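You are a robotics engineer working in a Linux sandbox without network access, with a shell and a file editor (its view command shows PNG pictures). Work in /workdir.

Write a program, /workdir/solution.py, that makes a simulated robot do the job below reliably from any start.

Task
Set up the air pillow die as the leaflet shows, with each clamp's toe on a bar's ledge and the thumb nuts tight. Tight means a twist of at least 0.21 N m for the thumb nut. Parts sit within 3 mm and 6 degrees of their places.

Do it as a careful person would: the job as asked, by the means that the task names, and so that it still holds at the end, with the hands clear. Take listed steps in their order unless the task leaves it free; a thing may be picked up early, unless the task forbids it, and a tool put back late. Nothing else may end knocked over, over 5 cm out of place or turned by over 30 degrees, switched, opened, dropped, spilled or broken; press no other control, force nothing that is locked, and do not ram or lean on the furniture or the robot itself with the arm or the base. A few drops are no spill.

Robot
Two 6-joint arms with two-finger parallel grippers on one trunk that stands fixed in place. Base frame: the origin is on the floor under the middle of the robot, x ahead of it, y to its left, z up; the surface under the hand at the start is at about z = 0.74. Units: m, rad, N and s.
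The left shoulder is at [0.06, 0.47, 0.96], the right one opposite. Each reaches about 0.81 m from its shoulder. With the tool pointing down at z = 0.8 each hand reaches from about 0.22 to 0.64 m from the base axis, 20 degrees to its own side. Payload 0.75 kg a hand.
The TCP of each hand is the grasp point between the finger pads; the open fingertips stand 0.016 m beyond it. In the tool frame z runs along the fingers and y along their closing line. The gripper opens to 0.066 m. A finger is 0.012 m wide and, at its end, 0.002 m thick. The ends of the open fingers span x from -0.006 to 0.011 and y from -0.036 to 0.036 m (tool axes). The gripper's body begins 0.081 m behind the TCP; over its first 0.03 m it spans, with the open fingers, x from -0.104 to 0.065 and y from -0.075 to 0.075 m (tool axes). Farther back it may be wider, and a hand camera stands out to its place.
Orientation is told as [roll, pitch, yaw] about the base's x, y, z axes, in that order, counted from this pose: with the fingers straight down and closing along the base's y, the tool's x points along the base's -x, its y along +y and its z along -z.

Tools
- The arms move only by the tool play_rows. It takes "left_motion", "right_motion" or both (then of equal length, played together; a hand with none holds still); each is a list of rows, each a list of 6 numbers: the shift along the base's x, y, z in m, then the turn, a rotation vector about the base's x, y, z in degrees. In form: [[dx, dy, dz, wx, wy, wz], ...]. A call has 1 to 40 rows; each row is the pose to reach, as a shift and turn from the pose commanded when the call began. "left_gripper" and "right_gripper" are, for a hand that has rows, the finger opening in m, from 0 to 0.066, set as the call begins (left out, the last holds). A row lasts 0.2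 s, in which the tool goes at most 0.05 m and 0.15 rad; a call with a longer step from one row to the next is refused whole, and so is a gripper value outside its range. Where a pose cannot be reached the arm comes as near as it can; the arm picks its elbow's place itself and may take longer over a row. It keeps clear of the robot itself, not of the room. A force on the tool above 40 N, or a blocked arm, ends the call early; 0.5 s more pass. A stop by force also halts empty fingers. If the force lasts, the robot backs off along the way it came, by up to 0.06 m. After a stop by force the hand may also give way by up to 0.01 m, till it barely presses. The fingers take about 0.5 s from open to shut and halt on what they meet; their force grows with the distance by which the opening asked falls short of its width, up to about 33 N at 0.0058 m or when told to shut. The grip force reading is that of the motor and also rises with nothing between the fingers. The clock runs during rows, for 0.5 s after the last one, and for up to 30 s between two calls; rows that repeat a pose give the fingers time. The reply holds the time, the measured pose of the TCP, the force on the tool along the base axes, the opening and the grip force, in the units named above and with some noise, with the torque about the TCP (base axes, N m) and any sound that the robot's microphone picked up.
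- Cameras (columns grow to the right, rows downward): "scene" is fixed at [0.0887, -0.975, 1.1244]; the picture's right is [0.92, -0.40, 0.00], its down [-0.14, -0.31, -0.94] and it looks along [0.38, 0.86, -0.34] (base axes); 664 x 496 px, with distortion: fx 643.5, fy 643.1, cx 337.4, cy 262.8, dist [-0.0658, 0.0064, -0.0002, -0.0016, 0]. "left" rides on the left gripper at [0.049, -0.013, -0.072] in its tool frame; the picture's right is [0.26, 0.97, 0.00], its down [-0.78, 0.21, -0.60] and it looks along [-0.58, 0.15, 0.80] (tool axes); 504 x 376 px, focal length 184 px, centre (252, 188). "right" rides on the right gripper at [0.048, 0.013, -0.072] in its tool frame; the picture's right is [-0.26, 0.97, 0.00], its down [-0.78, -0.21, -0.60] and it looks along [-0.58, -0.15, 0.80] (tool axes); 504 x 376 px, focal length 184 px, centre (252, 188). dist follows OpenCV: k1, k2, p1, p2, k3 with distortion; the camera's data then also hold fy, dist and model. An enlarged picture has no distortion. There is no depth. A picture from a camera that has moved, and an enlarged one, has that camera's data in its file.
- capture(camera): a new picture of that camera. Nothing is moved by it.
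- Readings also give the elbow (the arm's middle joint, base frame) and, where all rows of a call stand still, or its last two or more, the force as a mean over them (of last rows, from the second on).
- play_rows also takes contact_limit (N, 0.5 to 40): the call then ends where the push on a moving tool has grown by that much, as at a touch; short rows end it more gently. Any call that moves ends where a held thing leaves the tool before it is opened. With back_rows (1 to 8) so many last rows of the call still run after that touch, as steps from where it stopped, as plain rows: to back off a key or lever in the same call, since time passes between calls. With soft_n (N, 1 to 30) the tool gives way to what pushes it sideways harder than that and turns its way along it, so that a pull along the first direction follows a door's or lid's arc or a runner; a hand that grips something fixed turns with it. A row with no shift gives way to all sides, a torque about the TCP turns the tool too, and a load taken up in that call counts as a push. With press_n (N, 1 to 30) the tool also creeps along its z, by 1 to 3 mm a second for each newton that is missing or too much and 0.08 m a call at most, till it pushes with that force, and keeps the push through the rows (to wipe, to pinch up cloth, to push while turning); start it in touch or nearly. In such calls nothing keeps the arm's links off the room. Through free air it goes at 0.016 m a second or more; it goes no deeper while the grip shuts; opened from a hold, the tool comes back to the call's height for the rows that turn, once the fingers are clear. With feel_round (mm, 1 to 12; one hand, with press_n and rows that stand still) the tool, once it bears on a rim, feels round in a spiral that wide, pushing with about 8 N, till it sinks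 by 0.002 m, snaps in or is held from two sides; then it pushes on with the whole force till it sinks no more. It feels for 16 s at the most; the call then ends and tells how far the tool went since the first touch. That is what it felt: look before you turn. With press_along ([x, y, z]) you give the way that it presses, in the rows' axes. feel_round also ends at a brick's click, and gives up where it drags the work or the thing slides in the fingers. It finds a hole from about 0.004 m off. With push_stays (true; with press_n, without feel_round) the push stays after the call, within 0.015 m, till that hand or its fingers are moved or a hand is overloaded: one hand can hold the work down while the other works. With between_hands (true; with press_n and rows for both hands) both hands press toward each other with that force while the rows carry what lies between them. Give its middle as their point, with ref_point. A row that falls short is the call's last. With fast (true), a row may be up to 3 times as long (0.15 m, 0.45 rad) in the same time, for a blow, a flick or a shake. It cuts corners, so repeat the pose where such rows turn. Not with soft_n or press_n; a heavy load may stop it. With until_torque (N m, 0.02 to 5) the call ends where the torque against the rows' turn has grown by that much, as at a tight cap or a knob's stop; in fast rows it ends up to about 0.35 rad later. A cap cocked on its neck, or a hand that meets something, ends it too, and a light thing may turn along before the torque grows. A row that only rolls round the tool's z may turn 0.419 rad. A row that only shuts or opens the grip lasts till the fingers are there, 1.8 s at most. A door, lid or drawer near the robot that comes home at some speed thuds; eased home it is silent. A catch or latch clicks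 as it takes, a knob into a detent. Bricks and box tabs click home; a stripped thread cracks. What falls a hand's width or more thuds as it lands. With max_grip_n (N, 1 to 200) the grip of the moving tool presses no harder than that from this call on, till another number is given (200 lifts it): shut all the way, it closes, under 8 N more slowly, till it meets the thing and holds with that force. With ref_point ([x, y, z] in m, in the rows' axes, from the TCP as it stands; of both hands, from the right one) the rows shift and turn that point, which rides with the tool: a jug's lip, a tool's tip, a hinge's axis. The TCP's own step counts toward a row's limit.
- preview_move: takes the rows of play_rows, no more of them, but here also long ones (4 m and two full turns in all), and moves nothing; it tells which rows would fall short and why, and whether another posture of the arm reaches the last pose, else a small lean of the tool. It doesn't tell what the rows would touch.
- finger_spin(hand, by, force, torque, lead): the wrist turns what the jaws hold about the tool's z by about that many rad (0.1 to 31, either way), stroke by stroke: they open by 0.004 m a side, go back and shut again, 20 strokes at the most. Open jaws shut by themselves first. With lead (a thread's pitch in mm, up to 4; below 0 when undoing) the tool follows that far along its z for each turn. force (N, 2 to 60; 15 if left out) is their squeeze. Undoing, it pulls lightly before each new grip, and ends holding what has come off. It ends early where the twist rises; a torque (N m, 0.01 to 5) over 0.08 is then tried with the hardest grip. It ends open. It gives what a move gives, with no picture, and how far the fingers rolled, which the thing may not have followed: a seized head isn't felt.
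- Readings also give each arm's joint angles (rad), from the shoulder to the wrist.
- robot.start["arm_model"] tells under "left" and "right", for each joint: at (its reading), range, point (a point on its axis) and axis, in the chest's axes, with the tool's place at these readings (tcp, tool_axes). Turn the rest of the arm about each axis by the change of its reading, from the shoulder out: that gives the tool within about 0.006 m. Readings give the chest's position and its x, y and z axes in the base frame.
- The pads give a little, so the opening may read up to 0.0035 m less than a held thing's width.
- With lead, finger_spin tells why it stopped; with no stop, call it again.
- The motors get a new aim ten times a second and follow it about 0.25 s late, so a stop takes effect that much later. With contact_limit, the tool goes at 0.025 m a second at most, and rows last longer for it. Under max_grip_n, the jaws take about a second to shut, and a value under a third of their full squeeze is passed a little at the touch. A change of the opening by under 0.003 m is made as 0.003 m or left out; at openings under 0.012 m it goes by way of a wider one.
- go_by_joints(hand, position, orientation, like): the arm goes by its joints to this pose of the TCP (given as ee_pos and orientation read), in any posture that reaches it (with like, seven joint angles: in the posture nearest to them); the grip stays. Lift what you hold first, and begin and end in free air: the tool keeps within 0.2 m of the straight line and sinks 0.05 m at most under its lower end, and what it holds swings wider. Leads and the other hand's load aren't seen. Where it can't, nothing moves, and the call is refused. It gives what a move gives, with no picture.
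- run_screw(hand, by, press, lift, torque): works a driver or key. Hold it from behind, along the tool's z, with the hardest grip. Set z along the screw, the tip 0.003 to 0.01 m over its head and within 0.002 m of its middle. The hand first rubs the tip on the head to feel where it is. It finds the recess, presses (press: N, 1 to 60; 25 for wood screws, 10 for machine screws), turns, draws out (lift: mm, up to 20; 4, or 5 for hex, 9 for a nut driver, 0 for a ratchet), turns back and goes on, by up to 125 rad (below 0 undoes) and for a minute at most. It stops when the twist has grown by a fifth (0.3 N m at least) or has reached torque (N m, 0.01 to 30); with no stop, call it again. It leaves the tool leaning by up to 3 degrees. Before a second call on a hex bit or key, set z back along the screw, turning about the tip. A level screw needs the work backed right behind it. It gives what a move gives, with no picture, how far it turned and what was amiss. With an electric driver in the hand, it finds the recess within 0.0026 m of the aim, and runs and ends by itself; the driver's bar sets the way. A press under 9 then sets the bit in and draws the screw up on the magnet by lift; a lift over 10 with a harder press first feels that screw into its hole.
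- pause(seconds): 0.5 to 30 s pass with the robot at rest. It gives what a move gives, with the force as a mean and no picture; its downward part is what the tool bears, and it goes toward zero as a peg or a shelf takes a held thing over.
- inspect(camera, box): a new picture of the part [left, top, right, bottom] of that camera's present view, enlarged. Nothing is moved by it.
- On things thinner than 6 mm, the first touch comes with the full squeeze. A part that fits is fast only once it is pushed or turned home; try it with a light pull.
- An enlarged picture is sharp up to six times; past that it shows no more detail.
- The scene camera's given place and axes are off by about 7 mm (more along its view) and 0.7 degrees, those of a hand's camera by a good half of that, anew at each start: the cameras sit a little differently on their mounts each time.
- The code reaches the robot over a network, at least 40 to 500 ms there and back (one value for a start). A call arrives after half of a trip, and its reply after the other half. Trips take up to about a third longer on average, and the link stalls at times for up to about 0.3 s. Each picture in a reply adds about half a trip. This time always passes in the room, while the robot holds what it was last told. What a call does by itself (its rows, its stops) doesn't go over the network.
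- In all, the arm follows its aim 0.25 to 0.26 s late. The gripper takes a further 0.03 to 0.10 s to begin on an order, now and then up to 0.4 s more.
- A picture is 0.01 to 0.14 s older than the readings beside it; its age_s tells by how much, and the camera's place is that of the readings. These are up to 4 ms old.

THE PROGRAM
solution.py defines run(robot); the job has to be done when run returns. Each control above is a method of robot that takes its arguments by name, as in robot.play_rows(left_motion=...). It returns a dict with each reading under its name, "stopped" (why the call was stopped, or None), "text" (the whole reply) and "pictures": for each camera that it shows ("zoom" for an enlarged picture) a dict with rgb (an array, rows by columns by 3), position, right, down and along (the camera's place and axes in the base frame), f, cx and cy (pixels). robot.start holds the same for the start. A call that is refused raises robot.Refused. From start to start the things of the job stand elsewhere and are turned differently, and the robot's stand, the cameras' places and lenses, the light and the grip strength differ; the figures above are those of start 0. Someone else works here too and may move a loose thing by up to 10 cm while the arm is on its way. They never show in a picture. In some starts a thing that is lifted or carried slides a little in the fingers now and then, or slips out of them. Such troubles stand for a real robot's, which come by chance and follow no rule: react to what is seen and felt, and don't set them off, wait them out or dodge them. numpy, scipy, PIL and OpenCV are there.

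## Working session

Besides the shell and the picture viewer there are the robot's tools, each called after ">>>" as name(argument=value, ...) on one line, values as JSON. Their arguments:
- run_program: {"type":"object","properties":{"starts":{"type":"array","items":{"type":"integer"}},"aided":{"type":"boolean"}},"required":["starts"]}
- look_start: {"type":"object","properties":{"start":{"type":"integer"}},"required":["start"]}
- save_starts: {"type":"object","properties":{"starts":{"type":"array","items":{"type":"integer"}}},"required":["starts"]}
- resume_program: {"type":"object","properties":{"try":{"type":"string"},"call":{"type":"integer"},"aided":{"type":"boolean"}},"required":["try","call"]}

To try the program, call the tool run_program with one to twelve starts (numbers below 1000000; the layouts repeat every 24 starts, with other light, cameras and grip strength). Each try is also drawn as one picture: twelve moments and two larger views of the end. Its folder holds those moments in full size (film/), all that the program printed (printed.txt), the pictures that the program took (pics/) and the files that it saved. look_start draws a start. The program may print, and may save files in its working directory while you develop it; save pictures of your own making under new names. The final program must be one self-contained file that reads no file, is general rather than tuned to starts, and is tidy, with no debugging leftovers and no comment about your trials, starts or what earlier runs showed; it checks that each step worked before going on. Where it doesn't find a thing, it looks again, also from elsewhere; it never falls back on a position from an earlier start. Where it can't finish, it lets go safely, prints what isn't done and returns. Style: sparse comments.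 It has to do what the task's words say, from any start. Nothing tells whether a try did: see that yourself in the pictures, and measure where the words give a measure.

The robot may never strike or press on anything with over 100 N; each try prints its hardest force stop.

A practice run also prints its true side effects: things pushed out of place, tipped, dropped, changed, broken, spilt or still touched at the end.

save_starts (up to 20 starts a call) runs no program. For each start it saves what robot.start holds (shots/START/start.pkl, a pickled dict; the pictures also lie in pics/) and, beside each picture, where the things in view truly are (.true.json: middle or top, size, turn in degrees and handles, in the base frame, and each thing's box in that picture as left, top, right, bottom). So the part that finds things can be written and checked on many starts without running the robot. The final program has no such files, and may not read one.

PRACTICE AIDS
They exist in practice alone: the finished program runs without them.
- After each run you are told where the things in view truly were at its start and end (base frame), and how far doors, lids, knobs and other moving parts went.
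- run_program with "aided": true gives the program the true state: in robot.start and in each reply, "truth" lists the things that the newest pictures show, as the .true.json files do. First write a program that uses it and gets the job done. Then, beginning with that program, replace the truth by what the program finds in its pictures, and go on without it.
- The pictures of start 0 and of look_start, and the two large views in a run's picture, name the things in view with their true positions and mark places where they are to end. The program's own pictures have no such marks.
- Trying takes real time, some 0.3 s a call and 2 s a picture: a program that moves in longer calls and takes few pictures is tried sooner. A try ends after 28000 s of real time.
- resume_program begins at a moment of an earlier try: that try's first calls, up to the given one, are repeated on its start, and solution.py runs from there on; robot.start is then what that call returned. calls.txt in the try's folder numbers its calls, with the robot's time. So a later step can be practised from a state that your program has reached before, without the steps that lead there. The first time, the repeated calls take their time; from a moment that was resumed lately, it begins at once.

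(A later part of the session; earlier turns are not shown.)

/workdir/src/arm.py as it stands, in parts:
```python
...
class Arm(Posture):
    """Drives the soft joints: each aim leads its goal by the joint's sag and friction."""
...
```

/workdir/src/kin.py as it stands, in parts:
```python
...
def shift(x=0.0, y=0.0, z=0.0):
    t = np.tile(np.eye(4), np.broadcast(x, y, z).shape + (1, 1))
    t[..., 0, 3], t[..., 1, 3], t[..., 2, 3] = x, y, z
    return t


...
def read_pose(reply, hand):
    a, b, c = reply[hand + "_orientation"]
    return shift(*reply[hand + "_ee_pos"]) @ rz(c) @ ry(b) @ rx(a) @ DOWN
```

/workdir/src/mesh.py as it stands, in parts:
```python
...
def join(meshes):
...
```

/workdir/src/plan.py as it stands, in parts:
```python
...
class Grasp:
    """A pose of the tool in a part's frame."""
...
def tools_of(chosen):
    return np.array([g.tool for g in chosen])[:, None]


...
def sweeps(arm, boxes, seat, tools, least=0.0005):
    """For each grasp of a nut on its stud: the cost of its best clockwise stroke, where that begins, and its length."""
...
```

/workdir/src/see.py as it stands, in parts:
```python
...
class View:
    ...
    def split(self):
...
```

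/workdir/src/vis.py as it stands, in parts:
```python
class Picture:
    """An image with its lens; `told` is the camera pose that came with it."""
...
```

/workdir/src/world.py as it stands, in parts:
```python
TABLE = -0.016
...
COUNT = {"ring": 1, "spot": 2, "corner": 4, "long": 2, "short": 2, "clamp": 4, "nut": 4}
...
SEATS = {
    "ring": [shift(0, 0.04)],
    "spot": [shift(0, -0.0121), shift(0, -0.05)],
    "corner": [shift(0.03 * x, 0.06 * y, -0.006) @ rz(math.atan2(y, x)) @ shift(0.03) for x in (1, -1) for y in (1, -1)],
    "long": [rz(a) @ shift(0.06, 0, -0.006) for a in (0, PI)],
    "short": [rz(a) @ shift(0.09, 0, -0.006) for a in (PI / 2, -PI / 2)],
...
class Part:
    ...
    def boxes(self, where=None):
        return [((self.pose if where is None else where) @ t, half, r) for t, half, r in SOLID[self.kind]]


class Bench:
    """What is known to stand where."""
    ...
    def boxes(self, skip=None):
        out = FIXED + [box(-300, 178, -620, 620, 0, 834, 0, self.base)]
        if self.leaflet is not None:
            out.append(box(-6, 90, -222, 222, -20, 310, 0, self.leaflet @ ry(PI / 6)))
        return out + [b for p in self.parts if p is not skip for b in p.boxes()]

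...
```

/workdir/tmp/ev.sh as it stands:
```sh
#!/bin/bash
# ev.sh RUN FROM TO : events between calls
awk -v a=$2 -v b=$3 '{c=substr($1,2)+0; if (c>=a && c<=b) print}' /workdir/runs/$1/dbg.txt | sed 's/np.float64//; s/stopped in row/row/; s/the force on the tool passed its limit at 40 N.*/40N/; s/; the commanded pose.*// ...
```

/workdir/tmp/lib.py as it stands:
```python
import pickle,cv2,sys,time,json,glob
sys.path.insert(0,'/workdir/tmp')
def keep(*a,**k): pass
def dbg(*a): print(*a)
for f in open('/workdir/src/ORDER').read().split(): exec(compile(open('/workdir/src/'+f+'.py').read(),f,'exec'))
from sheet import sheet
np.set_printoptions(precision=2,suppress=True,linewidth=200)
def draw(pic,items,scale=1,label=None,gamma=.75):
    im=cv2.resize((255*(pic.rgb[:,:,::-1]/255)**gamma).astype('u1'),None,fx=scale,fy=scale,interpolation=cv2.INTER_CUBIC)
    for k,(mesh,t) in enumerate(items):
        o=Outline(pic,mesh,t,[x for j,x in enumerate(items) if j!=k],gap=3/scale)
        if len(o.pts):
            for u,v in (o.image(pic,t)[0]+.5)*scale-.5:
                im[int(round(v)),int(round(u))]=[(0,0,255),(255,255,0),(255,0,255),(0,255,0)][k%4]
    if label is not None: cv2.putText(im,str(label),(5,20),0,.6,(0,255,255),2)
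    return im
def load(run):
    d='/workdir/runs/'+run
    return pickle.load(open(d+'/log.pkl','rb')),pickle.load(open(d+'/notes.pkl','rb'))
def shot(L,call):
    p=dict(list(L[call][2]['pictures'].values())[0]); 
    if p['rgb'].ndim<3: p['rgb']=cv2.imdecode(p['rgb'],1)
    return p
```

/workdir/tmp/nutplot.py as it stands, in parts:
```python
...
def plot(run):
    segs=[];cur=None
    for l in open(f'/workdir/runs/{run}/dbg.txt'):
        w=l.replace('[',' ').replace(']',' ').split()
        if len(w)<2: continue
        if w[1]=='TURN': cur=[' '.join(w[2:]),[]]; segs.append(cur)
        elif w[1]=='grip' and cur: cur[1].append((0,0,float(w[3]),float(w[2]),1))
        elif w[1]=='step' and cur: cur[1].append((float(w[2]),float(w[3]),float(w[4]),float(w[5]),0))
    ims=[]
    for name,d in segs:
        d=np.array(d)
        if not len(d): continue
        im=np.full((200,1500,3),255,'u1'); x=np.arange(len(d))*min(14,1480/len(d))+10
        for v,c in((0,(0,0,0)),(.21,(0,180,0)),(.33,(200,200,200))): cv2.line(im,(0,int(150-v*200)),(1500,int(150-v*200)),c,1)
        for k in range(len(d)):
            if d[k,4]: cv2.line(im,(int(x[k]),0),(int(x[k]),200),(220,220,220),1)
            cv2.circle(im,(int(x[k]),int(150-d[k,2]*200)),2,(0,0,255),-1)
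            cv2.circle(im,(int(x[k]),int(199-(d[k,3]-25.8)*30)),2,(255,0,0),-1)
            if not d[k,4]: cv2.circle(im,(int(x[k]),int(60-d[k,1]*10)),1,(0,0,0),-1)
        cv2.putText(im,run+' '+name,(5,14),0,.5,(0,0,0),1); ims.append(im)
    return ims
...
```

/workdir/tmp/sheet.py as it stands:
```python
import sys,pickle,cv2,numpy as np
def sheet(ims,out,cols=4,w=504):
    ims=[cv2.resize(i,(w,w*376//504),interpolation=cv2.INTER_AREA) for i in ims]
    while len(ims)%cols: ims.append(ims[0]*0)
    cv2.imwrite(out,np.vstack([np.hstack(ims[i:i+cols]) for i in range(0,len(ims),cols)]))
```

```bash
cd /workdir; cat > tmp/t.py <<'E'
exec(open('/workdir/tmp/lib.py').read())
for run,c,h in (('025_start38',205,'left'),('025_start48',375,'right'),('025_start27',484,'left'),('025_start27',1408,'right')):
    L,N=load(run)
    print(run)
    for i in range(c-4,c+3):
        n,k,r=L[i]
        if n=='play_rows': print(i,r['time_s'],len(k[h+'_motion']),np.array(r[h+'_ee_pos'])*1000,r[h+'_opening'],r[h+'_finger_force'],r['stopped'] and r['stopped'][:60], [x for x in r['text'].split('\n') if 'sound' in x.lower() or 'thud' in x.lower() or 'hear' in x.lower()])
    print(np.array(L[c][1][h+'_motion'])[:10]*[1000,1000,1000,1,1,1])
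print(L[c][2]['text'])
E
python tmp/t.py; ls runs/025_start38 runs/025_start38/film; cat runs/025_start38/printed.txt | tail -40
```

```text
025_start38
201 267.1 6 [544.2 115.1 769.8] 0.0237 0.1 None []
202 268.1 1 [545.1 115.4 770.5] 0.0124 30.3 None []
203 270.4 9 [543.9 116.3 828.9] 0.0124 30.1 None []
205 272.3 14 [521.6  76.1 823.1] 0.0 23.9 stopped in row 3 (left hand): the held thing left the tool;  []
206 273.3 1 [521.6  76.4 822.5] 0.012 0.0 None []
207 274.8 5 [521.1  77.5 828.3] 0.012 0.1 None []
[[  -9.87  -14.14  -13.16    2.89    1.94   -7.22]
 [ -17.84  -28.3   -15.26    4.65    2.75  -14.3 ]
 [ -26.73  -42.1   -16.91    6.01    3.45  -21.49]
 [ -36.42  -55.44  -18.09    6.99    4.02  -28.75]
 [ -46.81  -68.25  -18.81    7.62    4.43  -36.07]
 [ -57.8   -80.45  -19.09    7.91    4.65  -43.42]
 [ -69.31  -91.98  -18.94    7.9     4.68  -50.79]
 [ -81.25 -102.8   -18.37    7.59    4.5   -58.15]
 [ -93.56 -112.87  -17.43    7.      4.1   -65.5 ]
 [-106.15 -122.14  -16.13    6.15    3.47  -72.81]]
025_start48
371 610.3 3 [305.2  55.1 765.4] 0.0243 0.1 None []
372 611.4 1 [304.7  53.8 765.2] 0.0117 33.5 None []
373 613.9 9 [303.6  53.3 822.7] 0.0117 33.2 None []
375 617.3 6 [416.1 -53.7 833.5] 0.0 23.5 stopped in row 6 (right hand): the held thing left the tool; []
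376 618.9 1 [416.1 -54.  833.4] 0.012 0.0 None []
377 620.6 5 [413.7 -56.1 838.5] 0.012 0.0 None []
[[  28.7   -27.27    4.7    -0.93    0.16    5.01]
 [  57.09  -54.13    4.77   -1.22    0.11    9.92]
 [  83.64  -82.78    5.44   -0.92   -0.11   14.97]
 [ 108.24 -113.07    6.78   -0.05   -0.65   20.09]
 [ 108.24 -113.07    6.78   -0.05   -0.65   20.09]
 [ 109.77 -111.92   -0.04   -0.33   -0.52   19.93]]
025_start27
481 762.5 5 [623.6 272.3 768.3] 0.0242 0.1 None []
482 763.8 3 [623.2 271.9 766.8] 0.0242 0.1 None []
483 765.1 1 [623.7 272.2 767.1] 0.0113 32.9 None []
484 767.4 9 [625.6 271.7 815.2] 0.0 23.7 stopped in row 6 (left hand): the held thing left the tool;  []
485 769.3 1 [625.4 271.8 815.2] 0.0121 0.0 None []
486 771.0 5 [625.3 271.6 823. ] 0.0121 0.0 None []
[[ 2.73 -1.28 17.8  -0.36 -1.13 -0.11]
 [ 2.5  -1.19 21.74 -0.36 -1.12 -0.11]
 [ 2.2  -1.08 25.6  -0.35 -1.09 -0.12]
 [ 4.17 -2.01 41.01 -0.6  -1.62 -0.14]
 [ 3.52 -1.77 53.05 -0.61 -1.62 -0.16]
 [ 2.87 -1.54 65.1  -0.62 -1.61 -0.18]
 [ 2.21 -1.3  77.14 -0.62 -1.61 -0.2 ]
 [ 2.21 -1.3  77.14 -0.62 -1.61 -0.2 ]
 [-1.13  0.15 62.1  -0.06 -0.32 -0.23]]
025_start27
1404 2289.5 7 [ 685.6 -422.8  768.9] 0.039 0.0 None []
1406 2291.7 5 [ 686.4 -423.3  761.1] 0.039 0.1 None []
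1407 2292.8 1 [ 685.9 -423.   760.9] 0.0269 33.0 None []
1408 2295.7 9 [ 686.2 -423.5  825.4] 0.0 25.8 stopped in row 9 (right hand): the held thing left the tool; []
1409 2296.8 1 [ 686.2 -423.4  825.4] 0.0121 0.0 None []
1410 2298.7 6 [ 684.3 -423.3  832. ] 0.0121 0.1 None []
[[-0.24  0.68 12.8   0.22 -0.36 -0.09]
 [-0.42  0.69 16.79  0.33 -0.35 -0.3 ]
 [-0.43 -0.01 20.9   0.03 -0.39 -0.15]
 [-0.97 -0.08 32.67  0.04 -0.38 -0.18]
 [ 2.75  0.15 49.95  0.09 -1.22 -0.19]
 [ 2.16  0.07 61.81  0.09 -1.22 -0.2 ]
 [ 1.56 -0.   73.68  0.08 -1.22 -0.21]
 [ 1.56 -0.   73.68  0.08 -1.22 -0.21]
 [-1.91  0.45 60.09  0.17  0.01 -0.12]]
time_s: 2295.7
left_ee_pos: [0.3312, 0.4207, 1.0011]
left_orientation: [0.0, -0.009, 0.002]
left_force: [-0.4, -0.6, -0.9]
left_wrist_torque: [0.0, -0.02, 0.0]
left_opening: 0.0347
left_finger_force: 0.1
left_joint angles: [0.18, -0.258, 0.0, 2.046, -0.002, 1.346, 0.182]
left_elbow: [0.041, 0.4729, 1.2651]
right_ee_pos: [0.6862, -0.4235, 0.8254]
right_orientation: [-0.026, -0.429, 0.157]
right_force: [-1.4, 0.4, -0.9]
right_wrist_torque: [-0.08, -0.07, 0.03]
right_opening: 0.0
right_finger_force: 25.8
right_joint angles: [0.072, 0.848, 0.0, 1.086, 0.014, 0.778, -0.091]
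right_elbow: [0.3239, -0.4509, 1.114]
right joints allow a turn about the tool's z of: [3.142, -2.967]
chest position: [-0.0001, -0.0, 0.96]
chest axes: [[1.0, 0.0, 0.0], [0.0, 1.0, 0.0], [0.0, 0.0, 1.0]]
stops so far: 1, the hardest at 40 N
stopped in row 9 (right hand): the held thing left the tool; the commanded pose is now the measured one
runs/025_start38:
calls.txt
dbg.txt
film
film.png
log.pkl
notes.pkl
pics
printed.txt
solution.py

runs/025_start38/film:
00_0s.png
01_82s.png
02_178s.png
03_348s.png
04_677s.png
05_933s.png
06_1154s.png
07_1578s.png
08_2157s.png
09_2653s.png
10_3101s.png
11_3602s.png
arm.q).max(1))], opening=0.066)
    ~~~~~~~~~~~^^^^^^^^^^^^^^^^^^^^^^^^^^^^^^^^^^^^^^^^^^^^^^^^^^^^^^^^^^^^^^^^^^^^^^^^^^^^^^^^^^^^^^^^^^^^^^^^^^^^^^^^^^^^^^
  File "solution.py", line 1155, in travel
    arm.follow([q for a, b in zip(stops, stops[1:]) for q in arm.arc(a, b)], **options)
    ~~~~~~~~~~^^^^^^^^^^^^^^^^^^^^^^^^^^^^^^^^^^^^^^^^^^^^^^^^^^^^^^^^^^^^^^^^^^^^^^^^^
  File "solution.py", line 647, in follow
    self.send(aims + [aims[-1], q - sag], **options)
    ~~~~~~~~~^^^^^^^^^^^^^^^^^^^^^^^^^^^^^^^^^^^^^^^
  File "solution.py", line 620, in send
    self.note(self.robot.play_rows(**{self.hand + "_motion": rows.tolist()}, **options))
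              ~~~~~~~~~~~~~~~~~~~~^^^^^^^^^^^^^^^^^^^^^^^^^^^^^^^^^^^^^^^^^^^^^^^^^^^^^
  File "solution.py", line 1868, in call
    if r.get('time_s', 0) > CAP: raise TimeoutError
                                 ^^^^^^^^^^^^^^^^^^
TimeoutError

calls 2357 real 2806 cpu 275
```

```bash
cd /workdir; cat > tmp/t.py <<'E'
exec(open('/workdir/tmp/lib.py').read())
ims=[]
for run in ('025_start27','025_start28','025_start29','025_start30','025_start43','025_start46','025_start41','025_start33'):
    L,N=load(run)
    cs=[i for i,c in enumerate(L) if c[0]=='capture']
    c=cs[-1]
    ims.append(draw(Picture(shot(L,c)),[],1,run[-2:]+' %d'%c,gamma=1))
sheet(ims,'tmp/a.png',cols=3,w=504)
E
python tmp/t.py
```

```text
(no output)
```

View /workdir/tmp/a.png

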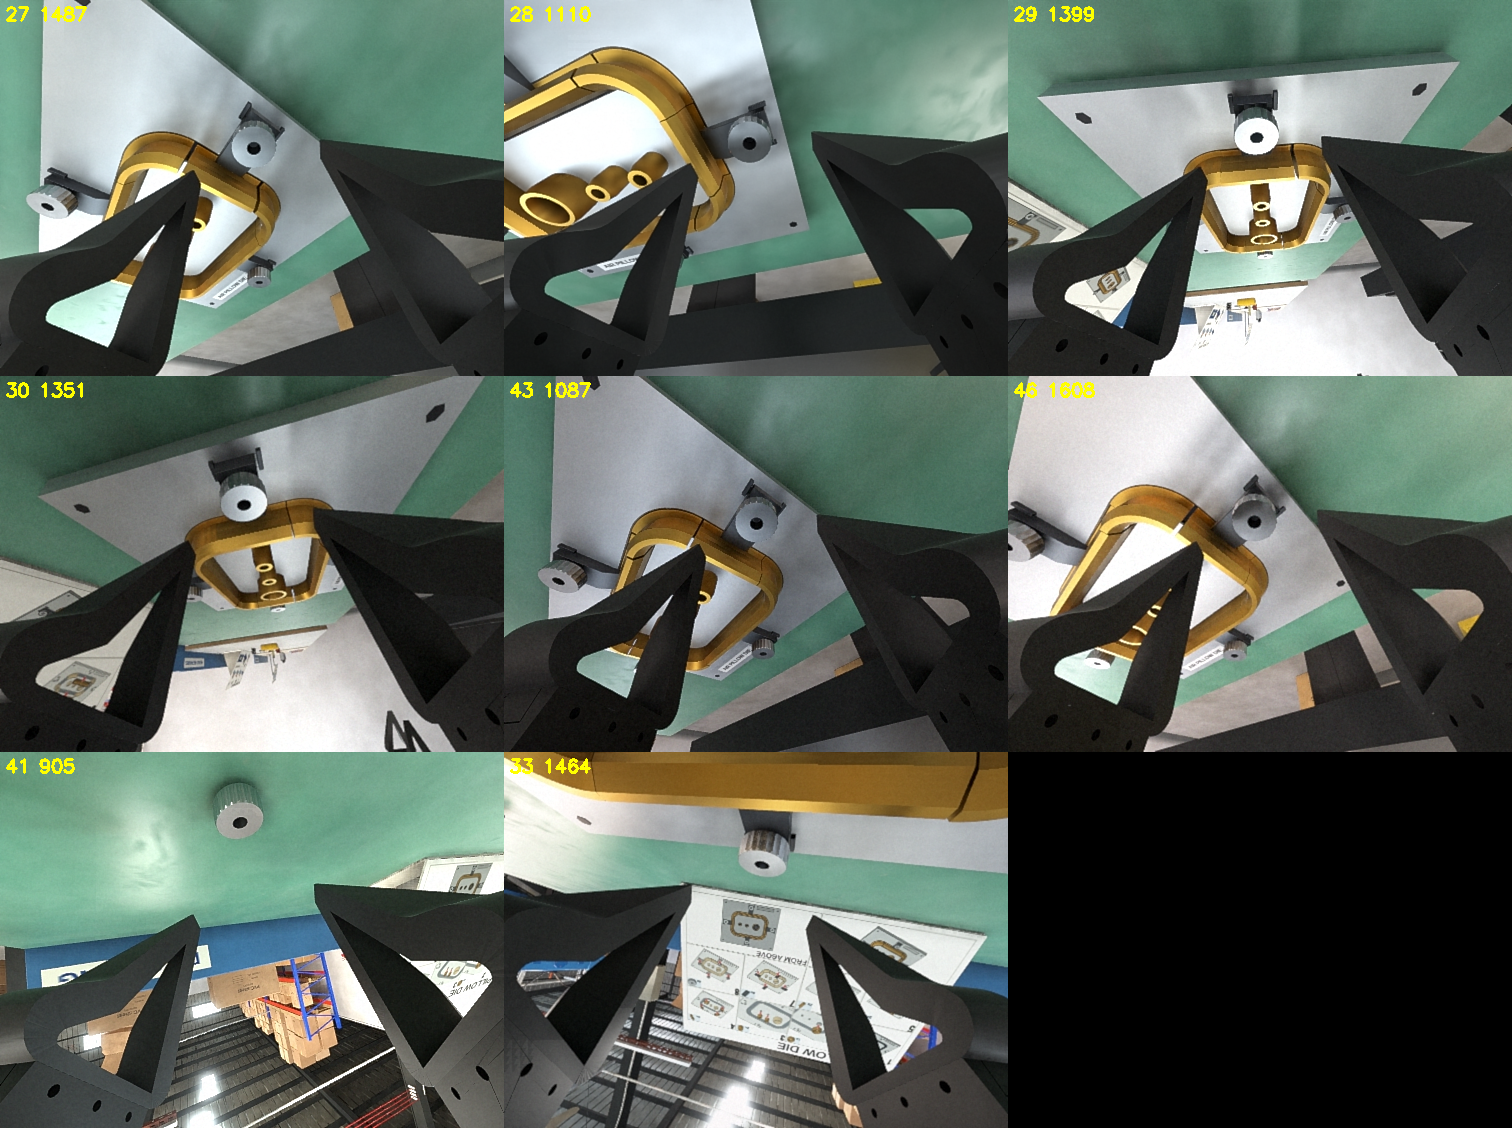

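```bash
cd /workdir; bash tmp/ev.sh 025_start33 1225 1325 150; bash tmp/ev.sh 025_start41 850 905 150
```

```text
[1228] settle 1 [-0.16 0.92 -1.08 3.8 0.37 1.61]
[1229] height 0.89 181 0.39 [-0.22 0.16 0.45 2.41 2.37 -0.02]
[1230] grip 26.4 -0.09 5.93 [-0.43 0.4 -0.72 1.24 1.21 -2.4 ]
[1231] step 0.1 0.43 -0.03 26.4 [-0.31 0.27 -1.19 3.32 2.09 -3.41]
[1232] step 0.1 0.41 -0.14 26.2 [-0.19 0.19 -1.15 1.35 -0.91 -1.34]
[1233] step 0.1 0.39 0.03 26.2 [-0.13 0.27 -1.24 4.48 -1.78 1.11]
[1234] step 0.1 0.37 -0.05 26.2 [-0.19 0.3 -1.06 1.6 -2.38 -1.2 ]
[1235] step 0.1 0.35 -0.13 26.2 [-0.18 0.19 -1.06 5.13 -0.27 1.78]
[1236] step 0.09 0.33 -0.15 26.2 [ 0.07 0.31 -0.9 4.22 0.66 -3.58]
[1244] settle 5 [ 0.17 0.31 -1.02 0.58 -0.62 -0.39]
[1245] grip 26.4 -0.16 6.53 [-0.09 0.03 -0.71 2.43 3.04 -3.12]
[1246] step 0.1 0.31 -0.13 26.4 [ 0.2 0.39 -0.77 3.51 -0.33 -4.83]
[1247] step 0.1 0.29 -0.17 26.2 [ 0.31 0.31 -0.85 3.63 -2.26 0.67]
[1248] step 0.1 0.27 0.04 26.2 [ 0.24 0.3 -0.89 5.25 -1.48 -3.54]
[1249] step 0.1 0.25 0.01 26.2 [ 0. 0.41 -0.76 4.16 -3.52 -2.25]
[1250] step 0.1 0.23 -0.1 26.2 [-0.07 0.05 -0.47 3.56 -2.38 -4.63]
[1251] step 0.09 0.21 0.07 26.2 [-0.11 0.25 -0.45 3.77 0.39 2.73]
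[1254] settle 0 [-0.15 -0.98 -0.88 -3.14 2.97 -4.08]
[1255] height 0.84 182 0.21 [-0.43 0.06 0.24 1.44 3.73 -0.02]
[1256] grip 26.4 0.1 7.12 [ 0.37 0.09 -0.62 -0.72 -0.15 -2.01]
[1257] step 0.1 0.22 -0.14 26.4 [ 0.33 0.31 -0.68 -0.74 -0.38 -2.16]
[1258] step 0.1 0.2 -0.01 26.4 [ 0.38 -0.08 -0.62 1.08 -0.87 -4.71]
[1259] step 0.1 0.18 -0.02 26.4 [ 0.08 0.13 -0.81 2.96 -3.44 -2.99]
[1260] step 0.1 0.16 -0.08 26.4 [ 0.19 0.09 -0.66 3.93 -1.85 -1.92]
[1261] step 0.1 0.14 -0.19 26.2 [ 0.13 -0.02 -0.63 3.42 -1.66 -0.27]
[1262] step 0.09 0.12 0.01 26.2 [ 0.15 -0.05 -0.38 4.55 5.08 5.72]
[1266] settle 1 [ 0.99 0.2 0.7 -4.77 -1.84 -0.68]
[1267] grip 26.4 -0.11 7.71 [ 0.8 0.11 0.9 -4.79 -1.88 -1.63]
[1268] step 0.1 0.1 0.04 26.4 [ 0.6 0.19 1.03 -0.57 -6.14 -1.71]
[1269] step 0.1 0.08 0.05 26.4 [ 0.66 0.13 0.67 0.76 -6.59 -3.12]
[1270] step 0.1 0.06 -0.01 26.4 [ 0.52 -0.11 1.08 1.62 -7.34 -1.22]
[1271] step 0.1 0.04 0.13 26.2 [ 0.59 -0.4 0.94 -1.84 1.54 5.64]
[1272] step 0.1 0.02 0.14 26.4 [ 0.41 -0.48 1.03 -0.26 3.87 10.3 ]
[1273] step 0.09 0.0 0.23 26.4 [ 0.28 -0.36 0.77 -4.85 9.98 12.42]
[1279] settle 3 [ 0.55 -0.88 0.32 -3.9 1.12 -4.13]
[1280] height 0.83 184 0.0 [-0.53 0.06 0.14 1.22 4. -0. ]
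[1281] grip 26.4 0.07 8.31 [ 0.92 -0.26 0.07 -2.99 -4.68 -0.46]
[1282] step 0.1 0.12 0.46 26.4 [ 0.83 -0.2 0.21 -15.57 3.83 10.87]
[1283] step 0.1 0.1 -0.14 25.3 [ 1.58 -0.38 4.94 -3.18 -3.87 -0.1 ]
[1284] UPSET row 1 (left hand): the held thing left the tool
[1287] TURN left 7.53 48.0 24.1 342.0 34.0 0.64 2024.4
[1290] height 0.82 192 0.14 [-0.31 -0.32 -0.07 0.42 5.29 0. ]
[1294] settle 3 [-0.45 -0.02 1.12 1.19 1.28 -3.62]
[1295] grip 26.2 -0.12 0.0 [-0.25 0.36 1.44 0.19 2.63 -6.21]
[1296] step 0.1 0.0 0.1 26.2 [-0.36 -0.06 1.33 -6.56 1.63 6.54]
[1297] UPSET row 3 (left hand): the held thing left the tool
[1300] TURN left 7.53 48.0 24.1 342.0 34.0 0.64 2040.5
[1304] height 0.79 188 0.0 [-0.29 0. -0.16 0.19 4.35 -0.01]
[1306] settle 1 [-0.36 0.69 0.03 -2.52 3.81 1.22]
[1307] grip 26.2 0.11 0.0 [-0.35 0.19 0.72 -1.67 2.45 0.68]
[1308] step 0.1 0.0 0.25 26.2 [ -0.32 0.08 0.94 -11.37 1.7 8.53]
[1309] UPSET row 3 (left hand): the held thing left the tool
[1312] TURN left 7.53 48.0 24.1 342.0 34.0 0.64 2055.8
[1315] height 0.82 197 0.0 [-0. 0.29 -0. 1.19 3.65 -0. ]
[1317] settle 1 [-0.44 -0.02 -0.66 -2.93 2.85 -1.79]
[1318] grip 26.2 0.11 0.0 [-0.21 0.22 -0.37 -0.58 -0.24 -1.82]
[1319] step 0.1 0.0 0.06 26.2 [-1.17 0.44 -0.45 -8.04 5.7 7.86]
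[1320] UPSET row 3 (left hand): the held thing left the tool
[1323] TURN left 7.53 48.0 24.1 342.0 34.0 0.64 2069.8
[852] seen 0.91 184 0.67 [ 0.49 -0.66 0.05 -3.62 0.19 -0.03]
[853] settle 0 [-0.67 0.52 0.79 2.63 4.11 1.8 ]
[854] seen 0.89 185 0.5 [-0.19 -0.1 0.22 2.47 0.22 -0.02]
[855] MOVE nut ('right', True, (4.9), 48, -0.002, 48) [ 72.23 -390.63 -9.06] [102. 0. 10.] 1199.5
[858] seen 0.76 183 0.63 [ 0.42 -0.44 -0.05 -0.62 2.59 0.02]
[859] settle 0 [-0.79 -1.26 -0.44 0.15 0.5 -4.43]
[860] seen 0.78 182 0.49 [-0.68 -0.45 0.37 -1.47 1.07 0.03]
[861] MOVE nut ('right', True, (4.9), 48, -0.002, 54) [ 95.45 -242.46 -9.28] [102. 0. 10.] 1207.4
[864] seen 0.84 181 0.63 [ 0.87 -0.38 0.3 -2.25 2.72 0.02]
[865] settle 0 [-0.18 1.05 -0.32 -1.71 2.67 2.08]
[866] seen 0.8 183 0.48 [-0.15 -0.4 0.33 -1.1 0.66 0.03]
[867] MOVE nut ('right', True, (5.0), 48, -0.002, 30) [ 171.28 -410.1 -9.07] [102. 0. 10.] 1214.5
[870] seen 0.77 180 0.63 [ 0.45 -0.4 0.05 1.01 0.78 -0.02]
[871] settle 0 [-0. -0.71 -0.83 -2.46 2.13 -1.23]
[872] seen 0.74 184 0.48 [-1.07 -0.32 0.06 -2.31 4. 0.01]
[876] identify None None None 1.15
[877] identify nut [ 171.24 -410.16 -9.09] -0.0 1.7
[878] identify nut [ 72.16 -390.7 -9.05] -0.0 1.75
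[879] identify nut [ -66.91 -220.2 -9.02] -0.0 1.3
[879] search right [ 171.74 -410.51 -9.02] 22 352 ['nut']
[882] identify nut [ 96.39 -241.85 -8.98] 0.0 1.76
[882] search right [ 96.35 -242.83 -8.98] 21 305 []
[882] MOVE nut ('right', True, (4.8), 48, -0.002, 96) [ -66.91 -220.2 -9.02] [102. 0. 10.] 1230.6
[885] seen 0.92 178 0.67 [ 0.57 -0.41 0.11 -1.77 0.61 -0. ]
[887] settle 1 [-0.18 0.83 -0.15 -1.25 2.9 1.06]
[888] seen 0.89 184 0.5 [ 0.03 -0.44 0.05 0.57 0.53 -0.02]
[889] MOVE nut ('right', True, (4.9), 48, -0.002, 48) [ 72.16 -390.7 -9.05] [102. 0. 10.] 1242.2
[892] seen 0.77 180 0.64 [ 0.32 -0.43 -0.03 -0.33 1.32 0.01]
[893] settle 0 [ 0.06 -0.78 0.9 -1.98 -0.28 0.66]
[894] seen 0.76 182 0.49 [-0.89 -0.53 0.31 -2.56 3.32 0.07]
[895] MOVE nut ('right', True, (4.9), 48, -0.002, 54) [ 96.39 -241.85 -8.98] [102. 0. 10.] 1250.4
[898] seen 0.84 186 0.66 [-0.52 -0.96 -0.34 -3.08 3.14 0.06]
[901] settle 2 [ 0.5 0.27 0.02 -2.72 -4.13 -1.72]
[902] seen 0.82 184 0.47 [ 0.5 -0.68 0.49 -0.44 -1.96 0.03]
[903] MOVE nut ('right', True, (5.0), 48, -0.002, 30) [ 171.24 -410.16 -9.09] [102. 0. 10.] 1259.9
```

```bash
cd /workdir; cat tmp/nutplot.py; cat > tmp/t.py <<'E'
exec(open('/workdir/tmp/lib.py').read())
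import re
rows={}
for run in ('025_start27','025_start28','025_start29','025_start30','025_start43','025_start46','025_start33'):
    L,N=load(run); F={n['call']:n for n in N if n['tag']=='follow'}
    out=[]
    for l in open('/workdir/runs/'+run+'/dbg.txt'):
        if ' TURN ' in l: tilt=float(l.split()[4])
        if ' step ' in l:
            c=int(l[1:l.index(']')]); n=F[c]; r=L[c][2]; h=n['hand']
            axis=read_pose(r,h)[:3,2]
            out.append((c,tilt,(n['aim']-n['q'])[5],axis@r[h+'_wrist_torque'],r[h+'_opening'],float(l.split()[3])))
    a=np.array(out); rows[run]=a
    k=np.polyfit(a[:,2],a[:,3],1); res=a[:,3]-np.polyval(k,a[:,2]); free=a[:,5]>0.7
    print(run,len(a),k,'res',res.std().round(3),'free lag',(a[free,2].mean()*1000).round(1),(a[free,2].std()*1000).round(1),'free read',a[free,3].mean().round(3),a[free,3].std().round(3),'max lag',np.sort(a[:,2])[-5:]*1000)
a=rows['025_start33']; print(np.c_[a[:,0],a[:,1],a[:,2]*1000,a[:,3],a[:,4]*1000][-45:])
L,N=load('025_start33')
for c in (1284,1297,1309,1320,1339): print(c,L[c][2]['left_opening'],L[c][2]['left_ee_pos'],L[c-1][2]['left_ee_pos'])
E
python tmp/t.py
```

```text
import sys,re,numpy as np,cv2
rows=[]
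def plot(run):
    segs=[];cur=None
    for l in open(f'/workdir/runs/{run}/dbg.txt'):
        w=l.replace('[',' ').replace(']',' ').split()
        if len(w)<2: continue
        if w[1]=='TURN': cur=[' '.join(w[2:]),[]]; segs.append(cur)
        elif w[1]=='grip' and cur: cur[1].append((0,0,float(w[3]),float(w[2]),1))
        elif w[1]=='step' and cur: cur[1].append((float(w[2]),float(w[3]),float(w[4]),float(w[5]),0))
    ims=[]
    for name,d in segs:
        d=np.array(d)
        if not len(d): continue
        im=np.full((200,1500,3),255,'u1'); x=np.arange(len(d))*min(14,1480/len(d))+10
        for v,c in((0,(0,0,0)),(.21,(0,180,0)),(.33,(200,200,200))): cv2.line(im,(0,int(150-v*200)),(1500,int(150-v*200)),c,1)
        for k in range(len(d)):
            if d[k,4]: cv2.line(im,(int(x[k]),0),(int(x[k]),200),(220,220,220),1)
            cv2.circle(im,(int(x[k]),int(150-d[k,2]*200)),2,(0,0,255),-1)
            cv2.circle(im,(int(x[k]),int(199-(d[k,3]-25.8)*30)),2,(255,0,0),-1)
            if not d[k,4]: cv2.circle(im,(int(x[k]),int(60-d[k,1]*10)),1,(0,0,0),-1)
        cv2.putText(im,run+' '+name,(5,14),0,.5,(0,0,0),1); ims.append(im)
    return ims
cv2.imwrite('/workdir/tmp/a.png',np.vstack([i for r in sys.argv[1:] for i in plot(r)]))
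025_start27 197 [-8.32  0.02] res 0.056 free lag -1.9 5.3 free read 0.033 0.056 max lag [40.   42.54 43.71 46.53 47.55]
025_start28 274 [-7.95 -0.03] res 0.041 free lag 0.6 3.9 free read -0.006 0.047 max lag [27.01 27.19 30.95 31.61 34.23]
025_start29 223 [-7.07 -0.01] res 0.049 free lag -2.7 4.9 free read 0.004 0.049 max lag [35.78 36.5  39.51 46.35 49.9 ]
025_start30 199 [-6.98  0.  ] res 0.052 free lag -4.2 5.8 free read 0.02 0.064 max lag [37.68 38.78 39.71 39.9  43.51]
025_start43 138 [-8.88 -0.01] res 0.048 free lag 1.0 3.6 free read -0.017 0.04 max lag [32.75 34.15 36.69 48.02 48.19]
025_start46 221 [-7.5   0.01] res 0.043 free lag 1.1 4.2 free read 0.016 0.045 max lag [37.69 43.32 44.09 47.24 51.99]
025_start33 122 [-5.18  0.02] res 0.069 free lag -5.2 4.8 free read 0.087 0.056 max lag [20.28 22.24 22.63 23.41 24.82]
[[1259.     48.     -9.52    0.02   26.4 ]
 [1260.     48.     -5.52    0.05   26.4 ]
 [1261.     48.     -1.65    0.13   26.2 ]
 [1262.     48.     19.11   -0.01   26.2 ]
 [1268.     48.     -1.58   -0.03   26.4 ]
 [1269.     48.     -7.59   -0.03   26.4 ]
 [1270.     48.     -3.12    0.     26.4 ]
 [1271.     48.      9.91   -0.08   26.2 ]
 [1272.     48.     24.82   -0.09   26.4 ]
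 [1273.     48.     22.24   -0.16   26.4 ]
 [1282.     48.      7.68   -0.3    26.4 ]
 [1283.     48.    -12.52    0.09   25.3 ]
 [1296.     48.      7.65   -0.07   26.2 ]
 [1308.     48.     15.28   -0.16   26.2 ]
 [1319.     48.     13.27   -0.04   26.2 ]
 [1338.     48.      3.13   -0.03   26.2 ]
 [1348.     48.      7.36   -0.04   26.4 ]
 [1360.     48.     16.29   -0.03   26.4 ]
 [1361.     48.     -9.75   -0.06   26.7 ]
 [1373.     48.     12.51   -0.03   26.4 ]
 [1374.     48.     -9.28    0.01   26.5 ]
 [1384.     48.      6.95    0.02   26.2 ]
 [1385.     48.      9.91   -0.02   26.5 ]
 [1400.     48.      8.05   -0.01   26.4 ]
 [1401.     48.      9.1    -0.07   26.5 ]
 [1424.     48.     23.41   -0.09   26.4 ]
 [1425.     48.      2.66   -0.1    26.5 ]
 [1426.     48.     -8.86    0.08   26.9 ]
 [1427.     48.     -8.37    0.16   26.5 ]
 [1428.     48.      8.88    0.05   26.2 ]
 [1429.     48.      4.97   -0.05   26.2 ]
 [1434.     48.     12.24   -0.11   26.4 ]
 [1435.     48.     15.1     0.02   26.5 ]
 [1446.     48.     20.08   -0.12   26.4 ]
 [1447.     48.     20.28   -0.15   26.5 ]
 [1457.     48.     15.08   -0.06   26.4 ]
 [1458.     48.      6.77   -0.11   26.5 ]
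 [1468.     48.      3.4     0.02   26.4 ]
 [1469.     48.      3.01    0.03   26.5 ]
 [1470.     48.     -6.54    0.06   26.5 ]
 [1471.     48.      7.47   -0.03   26.  ]
 [1472.     48.      7.85    0.04   25.8 ]
 [1473.     48.     -5.07   -0.01    8.2 ]
 [1478.     48.      3.77   -0.14   26.4 ]
 [1479.     48.     12.64   -0.1    26.5 ]]
1284 0.0 [0.6581, 0.0436, 0.7992] [0.6582, 0.0439, 0.7987]
1297 0.0 [0.6568, 0.0435, 0.8001] [0.6557, 0.0426, 0.7954]
1309 0.0 [0.6586, 0.0451, 0.801] [0.6557, 0.0427, 0.795]
1320 0.0 [0.6583, 0.0453, 0.8003] [0.6549, 0.0431, 0.7936]
1339 0.0 [0.6576, 0.0447, 0.8004] [0.6558, 0.0424, 0.7961]
```

```bash
cd /workdir; cat tmp/study.py; cat > tmp/t.py <<'E'
exec(open('/workdir/tmp/lib.py').read())
L,N=load('025_start33')
class R: start=L[0][2]
for X,Y in ((.57,.05),(.575,.05)):
    base=shift(-X,-Y,TABLE-.74); b=Bench(base); arm=Arm(R,'left',base)
    for k in COUNT:
        for s in SEATS[k]:
            if k!='nut': p=Part(k,s); p.seat=s; b.parts.append(p)
    seat=SEATS['nut'][0]; boxes=b.boxes()
    print(X, 'bend',arm.chain.bend,arm.chain.upper,arm.chain.fore,arm.chain.hand)
    for along in (-2,0,2):
      for lift in (-1,0,1,2,3,4):
        gs=[Grasp('nut',math.radians(t),along/1000,0,lift/1000) for t in (40,42,43,44,45,46,47,48,50)]
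        c,beg,span=sweeps(arm,boxes,seat,tools_of(gs),0)
        print(along,lift,np.degrees(span).round(), (c-2/np.maximum(span,1e-9)).round(1))
E
python tmp/t.py
```

```text
exec(open('/workdir/tmp/lib.py').read())
import os
class R: pass
NAME={'corner electrode':('corner',45,-.0003),'long bar electrode':('long',90,.003),'short bar electrode':('short',90,.003),'toe clamp':('clamp',90,-.01),'valve ring electrode':('ring',0,0),'spot electrode':('spot',0,0),'thumb nut':('nut',0,0)}
PL=[(.47,-.05),(.42,.1),(.52,0),(.52,-.05),(.42,-.1),(.52,.05),(.52,.1),(.47,-.05),(.47,.05),(.57,.05),(.47,0),(.42,.1),(.52,-.05),(.52,0),(.47,-.1),(.47,0),(.47,.05),(.57,-.05),(.42,-.1),(.42,.05),(.52,0),(.47,-.05),(.52,-.05),(.42,-.1)]
def on_ray(base,leaf): return leaf[0,3],leaf[1,3],TABLE
def world(S):
    r=R(); r.start=pickle.load(open(f'/workdir/shots/{S}/start.pkl','rb'))
    f=f'/workdir/tmp/bench{S}.pkl'
    if not os.path.exists(f):
        w=Workplace(r); pickle.dump((w.bench.base,w.bench.leaflet),open(f,'wb'))
    base,leaf=pickle.load(open(f,'rb'))
    X,Y=PL[S]
    bench=Bench(shift(-X,-Y,TABLE-.74)); bench.leaflet=shift(*on_ray(base,leaf))@rz(heading(leaf))
    arms=[Arm(r,h,bench.base) for h in('left','right')]
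    for t in json.load(open(f'/workdir/shots/{S}/pics/000_scene.true.json'))['things']:
        k,a,o=NAME[t['name']]
        bench.parts.append(Part(k,shift(t['centre'][0]-X,t['centre'][1]-Y,TABLE)@rz(math.radians(t['yaw']+a))@shift(-o)))
    rng=np.random.default_rng(S)
    while sum(p.kind=='nut' for p in bench.parts)<4:
        p=Part('nut',shift(rng.uniform(-.18,.2),rng.uniform(-.48,-.2),TABLE))
        if clearance(bench.boxes()[1:],p.pose,part_points(p),.05)>.04 and norm((p.centre-arms[1].shoulder)[:2])<.7: bench.parts.append(p)
    return bench,arms,X,Y
if __name__=='__main__':
  for S in map(int,sys.argv[1:]):
    bench,arms,X,Y=world(S); relays=0; out=[]; t0=time.time()
    for kind in COUNT:
        for i,seat in enumerate(SEATS[kind]):
            txt=f'{kind}{i}'; worst=0
            for n in range(4):
                loose=[p for p in bench.parts if p.kind==kind and p.seat is None]
                m=choose(bench,arms,loose,seat)
                if m is None:
                    txt+=' NONE'; worst=99; p=min(loose,key=lambda p:min(pick_costs(bench,a,p)[0].min() for a in arms))
                    txt+=' pick %.1f'%min(pick_costs(bench,a,p)[0].min() for a in arms)+str(p.centre*1000)
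                    p.pose=p.seat=seat; break
                worst=max(worst,m.cost)
                txt+=' %s%s(%.0f,%.0f|%.1f)'%('' if m.seated else '~',m.arm.hand[0],math.degrees(m.grasp.tilt),m.grasp.along*1000,m.cost)
                tw=math.degrees(wrap(heading(m.source)-heading(m.part.pose)))
                if kind not in ROUND and abs(tw)>1: txt+=' TW%.0f'%tw
                m.part.pose=m.target
                if m.seated:
                    d=apart(m.target,seat)
                    if kind not in ROUND and norm(d)>1e-6: txt+=' rel z%.0f r%s'%(d[2]*1000,np.round(np.degrees(d[3:])))
                    if kind=='nut':
                        o=[(c[k]+TURNING[k].cost,a.hand[0],math.degrees(TURNING[k].tilt),math.degrees(sp[k])) for a in arms for c,b,sp in [sweeps(a,bench.boxes(m.part),seat,tools_of(TURNING))] for k in range(len(c))]
                        txt+=' turn %.1f %s t%.0f sw%.0f'%min(o); worst=max(worst,min(o)[0])
                    m.part.pose=m.part.seat=seat; break
            if worst>3.2 or 'TW' in txt or 'rel' in txt: out.append(txt)
            relays+=txt.count('~')
    print(S,(round(X,2),round(Y,2)),'%.0fs'%(time.time()-t0),'relays',relays,'; '.join(out),flush=True)
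0.57 bend 0.19577974307486573 0.3058597554435693 0.3000550782773056 0.1998198438594125
-2 -1 [0. 0. 0. 0. 0. 0. 0. 0. 0.] [inf inf inf inf inf inf inf inf inf]
-2 0 [0. 0. 0. 0. 0. 0. 0. 0. 0.] [inf inf inf inf inf inf inf inf inf]
-2 1 [ 0.  0.  0.  0.  0.  0. 22. 26.  0.] [inf inf inf inf inf inf 3.  3.4 inf]
-2 2 [ 0.  0.  0.  0.  0.  0. 22. 26.  0.] [inf inf inf inf inf inf 2.5 2.7 inf]
-2 3 [ 0.  0.  0.  0.  0. 18. 22. 28.  0.] [inf inf inf inf inf 2.  2.  2.3 inf]
-2 4 [ 0.  0.  0.  0.  0. 18. 24. 28.  0.] [inf inf inf inf inf 1.8 1.8 1.9 inf]
0 -1 [0. 0. 0. 0. 0. 0. 0. 0. 0.] [inf inf inf inf inf inf inf inf inf]
0 0 [0. 0. 0. 0. 0. 0. 0. 0. 0.] [inf inf inf inf inf inf inf inf inf]
0 1 [ 0.  0.  0.  0.  0.  0.  0. 20.  0.] [inf inf inf inf inf inf inf 3.4 inf]
0 2 [ 0.  0.  0.  0.  0.  0.  0. 22.  0.] [inf inf inf inf inf inf inf 2.7 inf]
0 3 [ 0.  0.  0.  0.  0.  0.  0. 22.  0.] [inf inf inf inf inf inf inf 2.2 inf]
0 4 [ 0.  0.  0.  0.  0.  0. 18. 24.  0.] [inf inf inf inf inf inf 1.8 2.  inf]
2 -1 [0. 0. 0. 0. 0. 0. 0. 0. 0.] [inf inf inf inf inf inf inf inf inf]
2 0 [0. 0. 0. 0. 0. 0. 0. 0. 0.] [inf inf inf inf inf inf inf inf inf]
2 1 [0. 0. 0. 0. 0. 0. 0. 0. 0.] [inf inf inf inf inf inf inf inf inf]
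2 2 [0. 0. 0. 0. 0. 0. 0. 0. 0.] [inf inf inf inf inf inf inf inf inf]
2 3 [0. 0. 0. 0. 0. 0. 0. 0. 0.] [inf inf inf inf inf inf inf inf inf]
2 4 [0. 0. 0. 0. 0. 0. 0. 0. 0.] [inf inf inf inf inf inf inf inf inf]
0.575 bend 0.19577974307486573 0.3058597554435693 0.3000550782773056 0.1998198438594125
-2 -1 [0. 0. 0. 0. 0. 0. 0. 0. 0.] [inf inf inf inf inf inf inf inf inf]
-2 0 [0. 0. 0. 0. 0. 0. 0. 0. 0.] [inf inf inf inf inf inf inf inf inf]
-2 1 [0. 0. 0. 0. 0. 0. 0. 0. 0.] [inf inf inf inf inf inf inf inf inf]
-2 2 [0. 0. 0. 0. 0. 0. 0. 0. 0.] [inf inf inf inf inf inf inf inf inf]
-2 3 [0. 0. 0. 0. 0. 0. 0. 0. 0.] [inf inf inf inf inf inf inf inf inf]
-2 4 [0. 0. 0. 0. 0. 0. 0. 0. 0.] [inf inf inf inf inf inf inf inf inf]
0 -1 [0. 0. 0. 0. 0. 0. 0. 0. 0.] [inf inf inf inf inf inf inf inf inf]
0 0 [0. 0. 0. 0. 0. 0. 0. 0. 0.] [inf inf inf inf inf inf inf inf inf]
0 1 [0. 0. 0. 0. 0. 0. 0. 0. 0.] [inf inf inf inf inf inf inf inf inf]
0 2 [0. 0. 0. 0. 0. 0. 0. 0. 0.] [inf inf inf inf inf inf inf inf inf]
0 3 [0. 0. 0. 0. 0. 0. 0. 0. 0.] [inf inf inf inf inf inf inf inf inf]
0 4 [0. 0. 0. 0. 0. 0. 0. 0. 0.] [inf inf inf inf inf inf inf inf inf]
2 -1 [0. 0. 0. 0. 0. 0. 0. 0. 0.] [inf inf inf inf inf inf inf inf inf]
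2 0 [0. 0. 0. 0. 0. 0. 0. 0. 0.] [inf inf inf inf inf inf inf inf inf]
2 1 [0. 0. 0. 0. 0. 0. 0. 0. 0.] [inf inf inf inf inf inf inf inf inf]
2 2 [0. 0. 0. 0. 0. 0. 0. 0. 0.] [inf inf inf inf inf inf inf inf inf]
2 3 [0. 0. 0. 0. 0. 0. 0. 0. 0.] [inf inf inf inf inf inf inf inf inf]
2 4 [0. 0. 0. 0. 0. 0. 0. 0. 0.] [inf inf inf inf inf inf inf inf inf]
```

```bash
cd /workdir; cat > tmp/downs.py <<'E'
import re,glob,sys,numpy as np,collections
S=collections.defaultdict(list)
for d in sorted(glob.glob('/workdir/runs/%s_*'%sys.argv[1])):
    cur=None;seq=None
    for l in open(d+'/dbg.txt'):
        if not l.startswith('['): continue
        w=l.replace('[',' ').replace(']',' ').split()
        if w[1]=='MOVE': cur=w[2]
        if w[1]=='PUT':
            seq=None
            if w[2]=='True': seq=[d[-2:]+':'+w[0]]; S[cur].append(seq)
        if seq is None: continue
        if w[1]=='gap': seq.append('g%.1f/%.1f'%(float(w[2]),float(w[3])))
        if w[1]=='down': seq.append(('' if w[2]=='0' else 'k'+w[2]+':')+'%.0f'%float(w[6]))
        if w[1]=='placed': seq.append('P%.2f'%max(float(w[2]),float(w[3])))
        if w[1]=='UPSET': seq.append('UP')
        if w[1]=='straighten': seq.append('S')
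for k,v in S.items():
    print(k,len(v))
    if k in sys.argv[2:]: print('  '+' | '.join(' '.join(s) for s in v))
    else: print('  '+' | '.join(' '.join(s) for s in v if len(s)>4 or 'UP' in s))
E
python tmp/downs.py 025 long short
```

```text
ring 13
  
spot 24
  
corner 55
  27:278 5 5 k1:0 P0.80 | 29:174 4 4 k1:0 P0.77 | 30:217 5 5 k1:1 P0.72 | 37:304 5 5 k1:0 P0.63 | 38:204 UP | 48:240 UP
long 27
  26:272 g0.6/-0.3 25 3 2 P0.29 | 26:311 g0.6/-0.3 18 16 16 k1:15 k1:15 k2:14 k2:14 k3:14 k3:13 k4:12 k4:12 k5:12 k5:12 k6:12 k6:12 UP | 26:460 g0.6/-0.3 17 16 17 k1:17 k1:17 k2:16 k2:16 k3:17 k3:17 k4:16 k4:17 k5:17 k5:16 k6:17 k6:17 k7:16 k7:17 | 27:332 g0.5/1.2 18 -0 P0.84 | 27:433 g0.6/0.3 17 1 P0.90 | 28:324 g0.6/0.5 20 0 P0.77 | 28:373 g0.2/1.0 19 0 P0.89 | 29:346 g1.0/0.4 17 0 P0.77 | 29:453 g0.6/0.5 18 0 P0.71 | 30:316 g1.1/1.0 16 -0 P0.70 | 30:357 g0.5/1.5 19 0 P0.87 | 33:334 g0.4/1.1 20 0 P0.75 | 33:452 g0.1/0.5 19 -0 P0.84 | 37:338 g0.9/0.3 20 3 2 P0.31 P0.33 | 37:390 g0.9/0.3 18 15 15 k1:15 k1:14 k2:13 k2:12 k3:13 k3:13 k4:13 k4:13 k5:13 k5:13 k6:13 k6:13 k7:13 k7:13 | 37:816 g0.9/0.1 25 15 15 k1:15 k1:15 k2:14 k2:14 k3:13 k3:13 k4:12 k4:12 k5:13 k5:12 k6:13 k6:13 k7:12 k7:13 | 37:1335 g0.9/1.3 18 15 15 k1:15 k1:15 k2:13 k2:13 k3:13 k3:13 k4:12 k4:12 k5:12 k5:12 k6:12 k6:12 k7:12 k7:12 | 37:1749 g1.4/1.3 18 15 15 k1:15 k1:15 k2:13 k2:13 k3:13 k3:13 k4:13 k4:13 k5:13 k5:13 k6:13 k6:13 k7:13 k7:13 | 41:340 | 41:356 g1.4/-0.5 16 -0 P0.87 | 41:444 g0.4/0.1 21 1 P0.88 | 43:265 g0.9/0.2 18 -0 P0.85 | 43:295 g1.3/0.8 20 -0 P0.87 | 46:589 g0.1/1.4 18 0 P0.70 | 46:724 g0.5/0.8 19 0 P0.86 | 48:285 g0.9/0.3 20 1 P0.88 | 48:374 UP
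short 17
  27:459 g0.8/0.2 17 0 P0.86 UP | 27:519 g0.7/0.7 31 27 15 14 UP | 27:581 g0.7/0.7 8 0 P0.85 | 28:401 g-0.2/0.6 22 2 -0 P0.82 | 28:447 g1.5/0.6 21 0 P0.79 | 29:479 g0.7/0.2 20 0 P0.89 | 29:530 g1.0/0.8 21 2 -0 P0.82 | 30:391 g1.0/0.3 18 -0 P0.78 | 30:436 g0.5/1.2 18 -0 P0.85 | 33:482 g0.7/0.4 21 1 P0.81 | 33:526 g0.9/0.9 20 5 4 k1:1 P0.81 | 41:479 g1.2/0.6 29 27 4 2 P0.81 | 41:536 g0.8/0.8 20 1 P0.82 | 43:320 g1.1/0.8 20 -0 P0.80 | 43:349 g0.6/0.4 17 -0 P0.83 | 46:751 g0.3/1.2 28 17 4 2 P0.86 | 46:806 g1.1/1.1 17 -0 P0.62
clamp 36
  27:719 12 12 k1:12 k1:12 k2:12 k2:12 k3:12 k3:12 k4:12 k4:12 k5:11 k5:11 k6:11 k6:11 k7:11 k7:11 k8:11 k8:11 k9:11 k9:11 k10:12 k10:11 k11:12 k11:11 k12:11 k12:11 k13:11 k13:11 | 30:482 12 12 k1:1 P0.72 | 33:583 4 4 k1:-0 P0.73 S P0.78 S P0.80 S P0.78 S P0.72 S P0.60 S P0.65 | 33:697 15 15 k1:14 k1:3 P0.64 | 33:797 4 P0.66 S P0.65 | 41:595 4 4 k1:4 k1:4 k2:4 k2:4 k3:-1 P0.80 S P0.78 S P0.72 S P0.74 S P0.78 | 43:513 21 20 k1:10 k1:10 UP | 46:836 9 9 k1:-3 P0.71
nut 26
  27:1278 0 P0.76 P0.68 UP | 27:1423 2 2 P0.82 P0.69 | 28:563 3 2 k1:1 P0.83 P0.67 | 33:869 2 2 P0.85 P0.68 UP UP UP UP UP UP UP UP UP UP UP UP UP UP UP | 43:600 2 2 P0.72 P0.82 | 43:799 UP
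```

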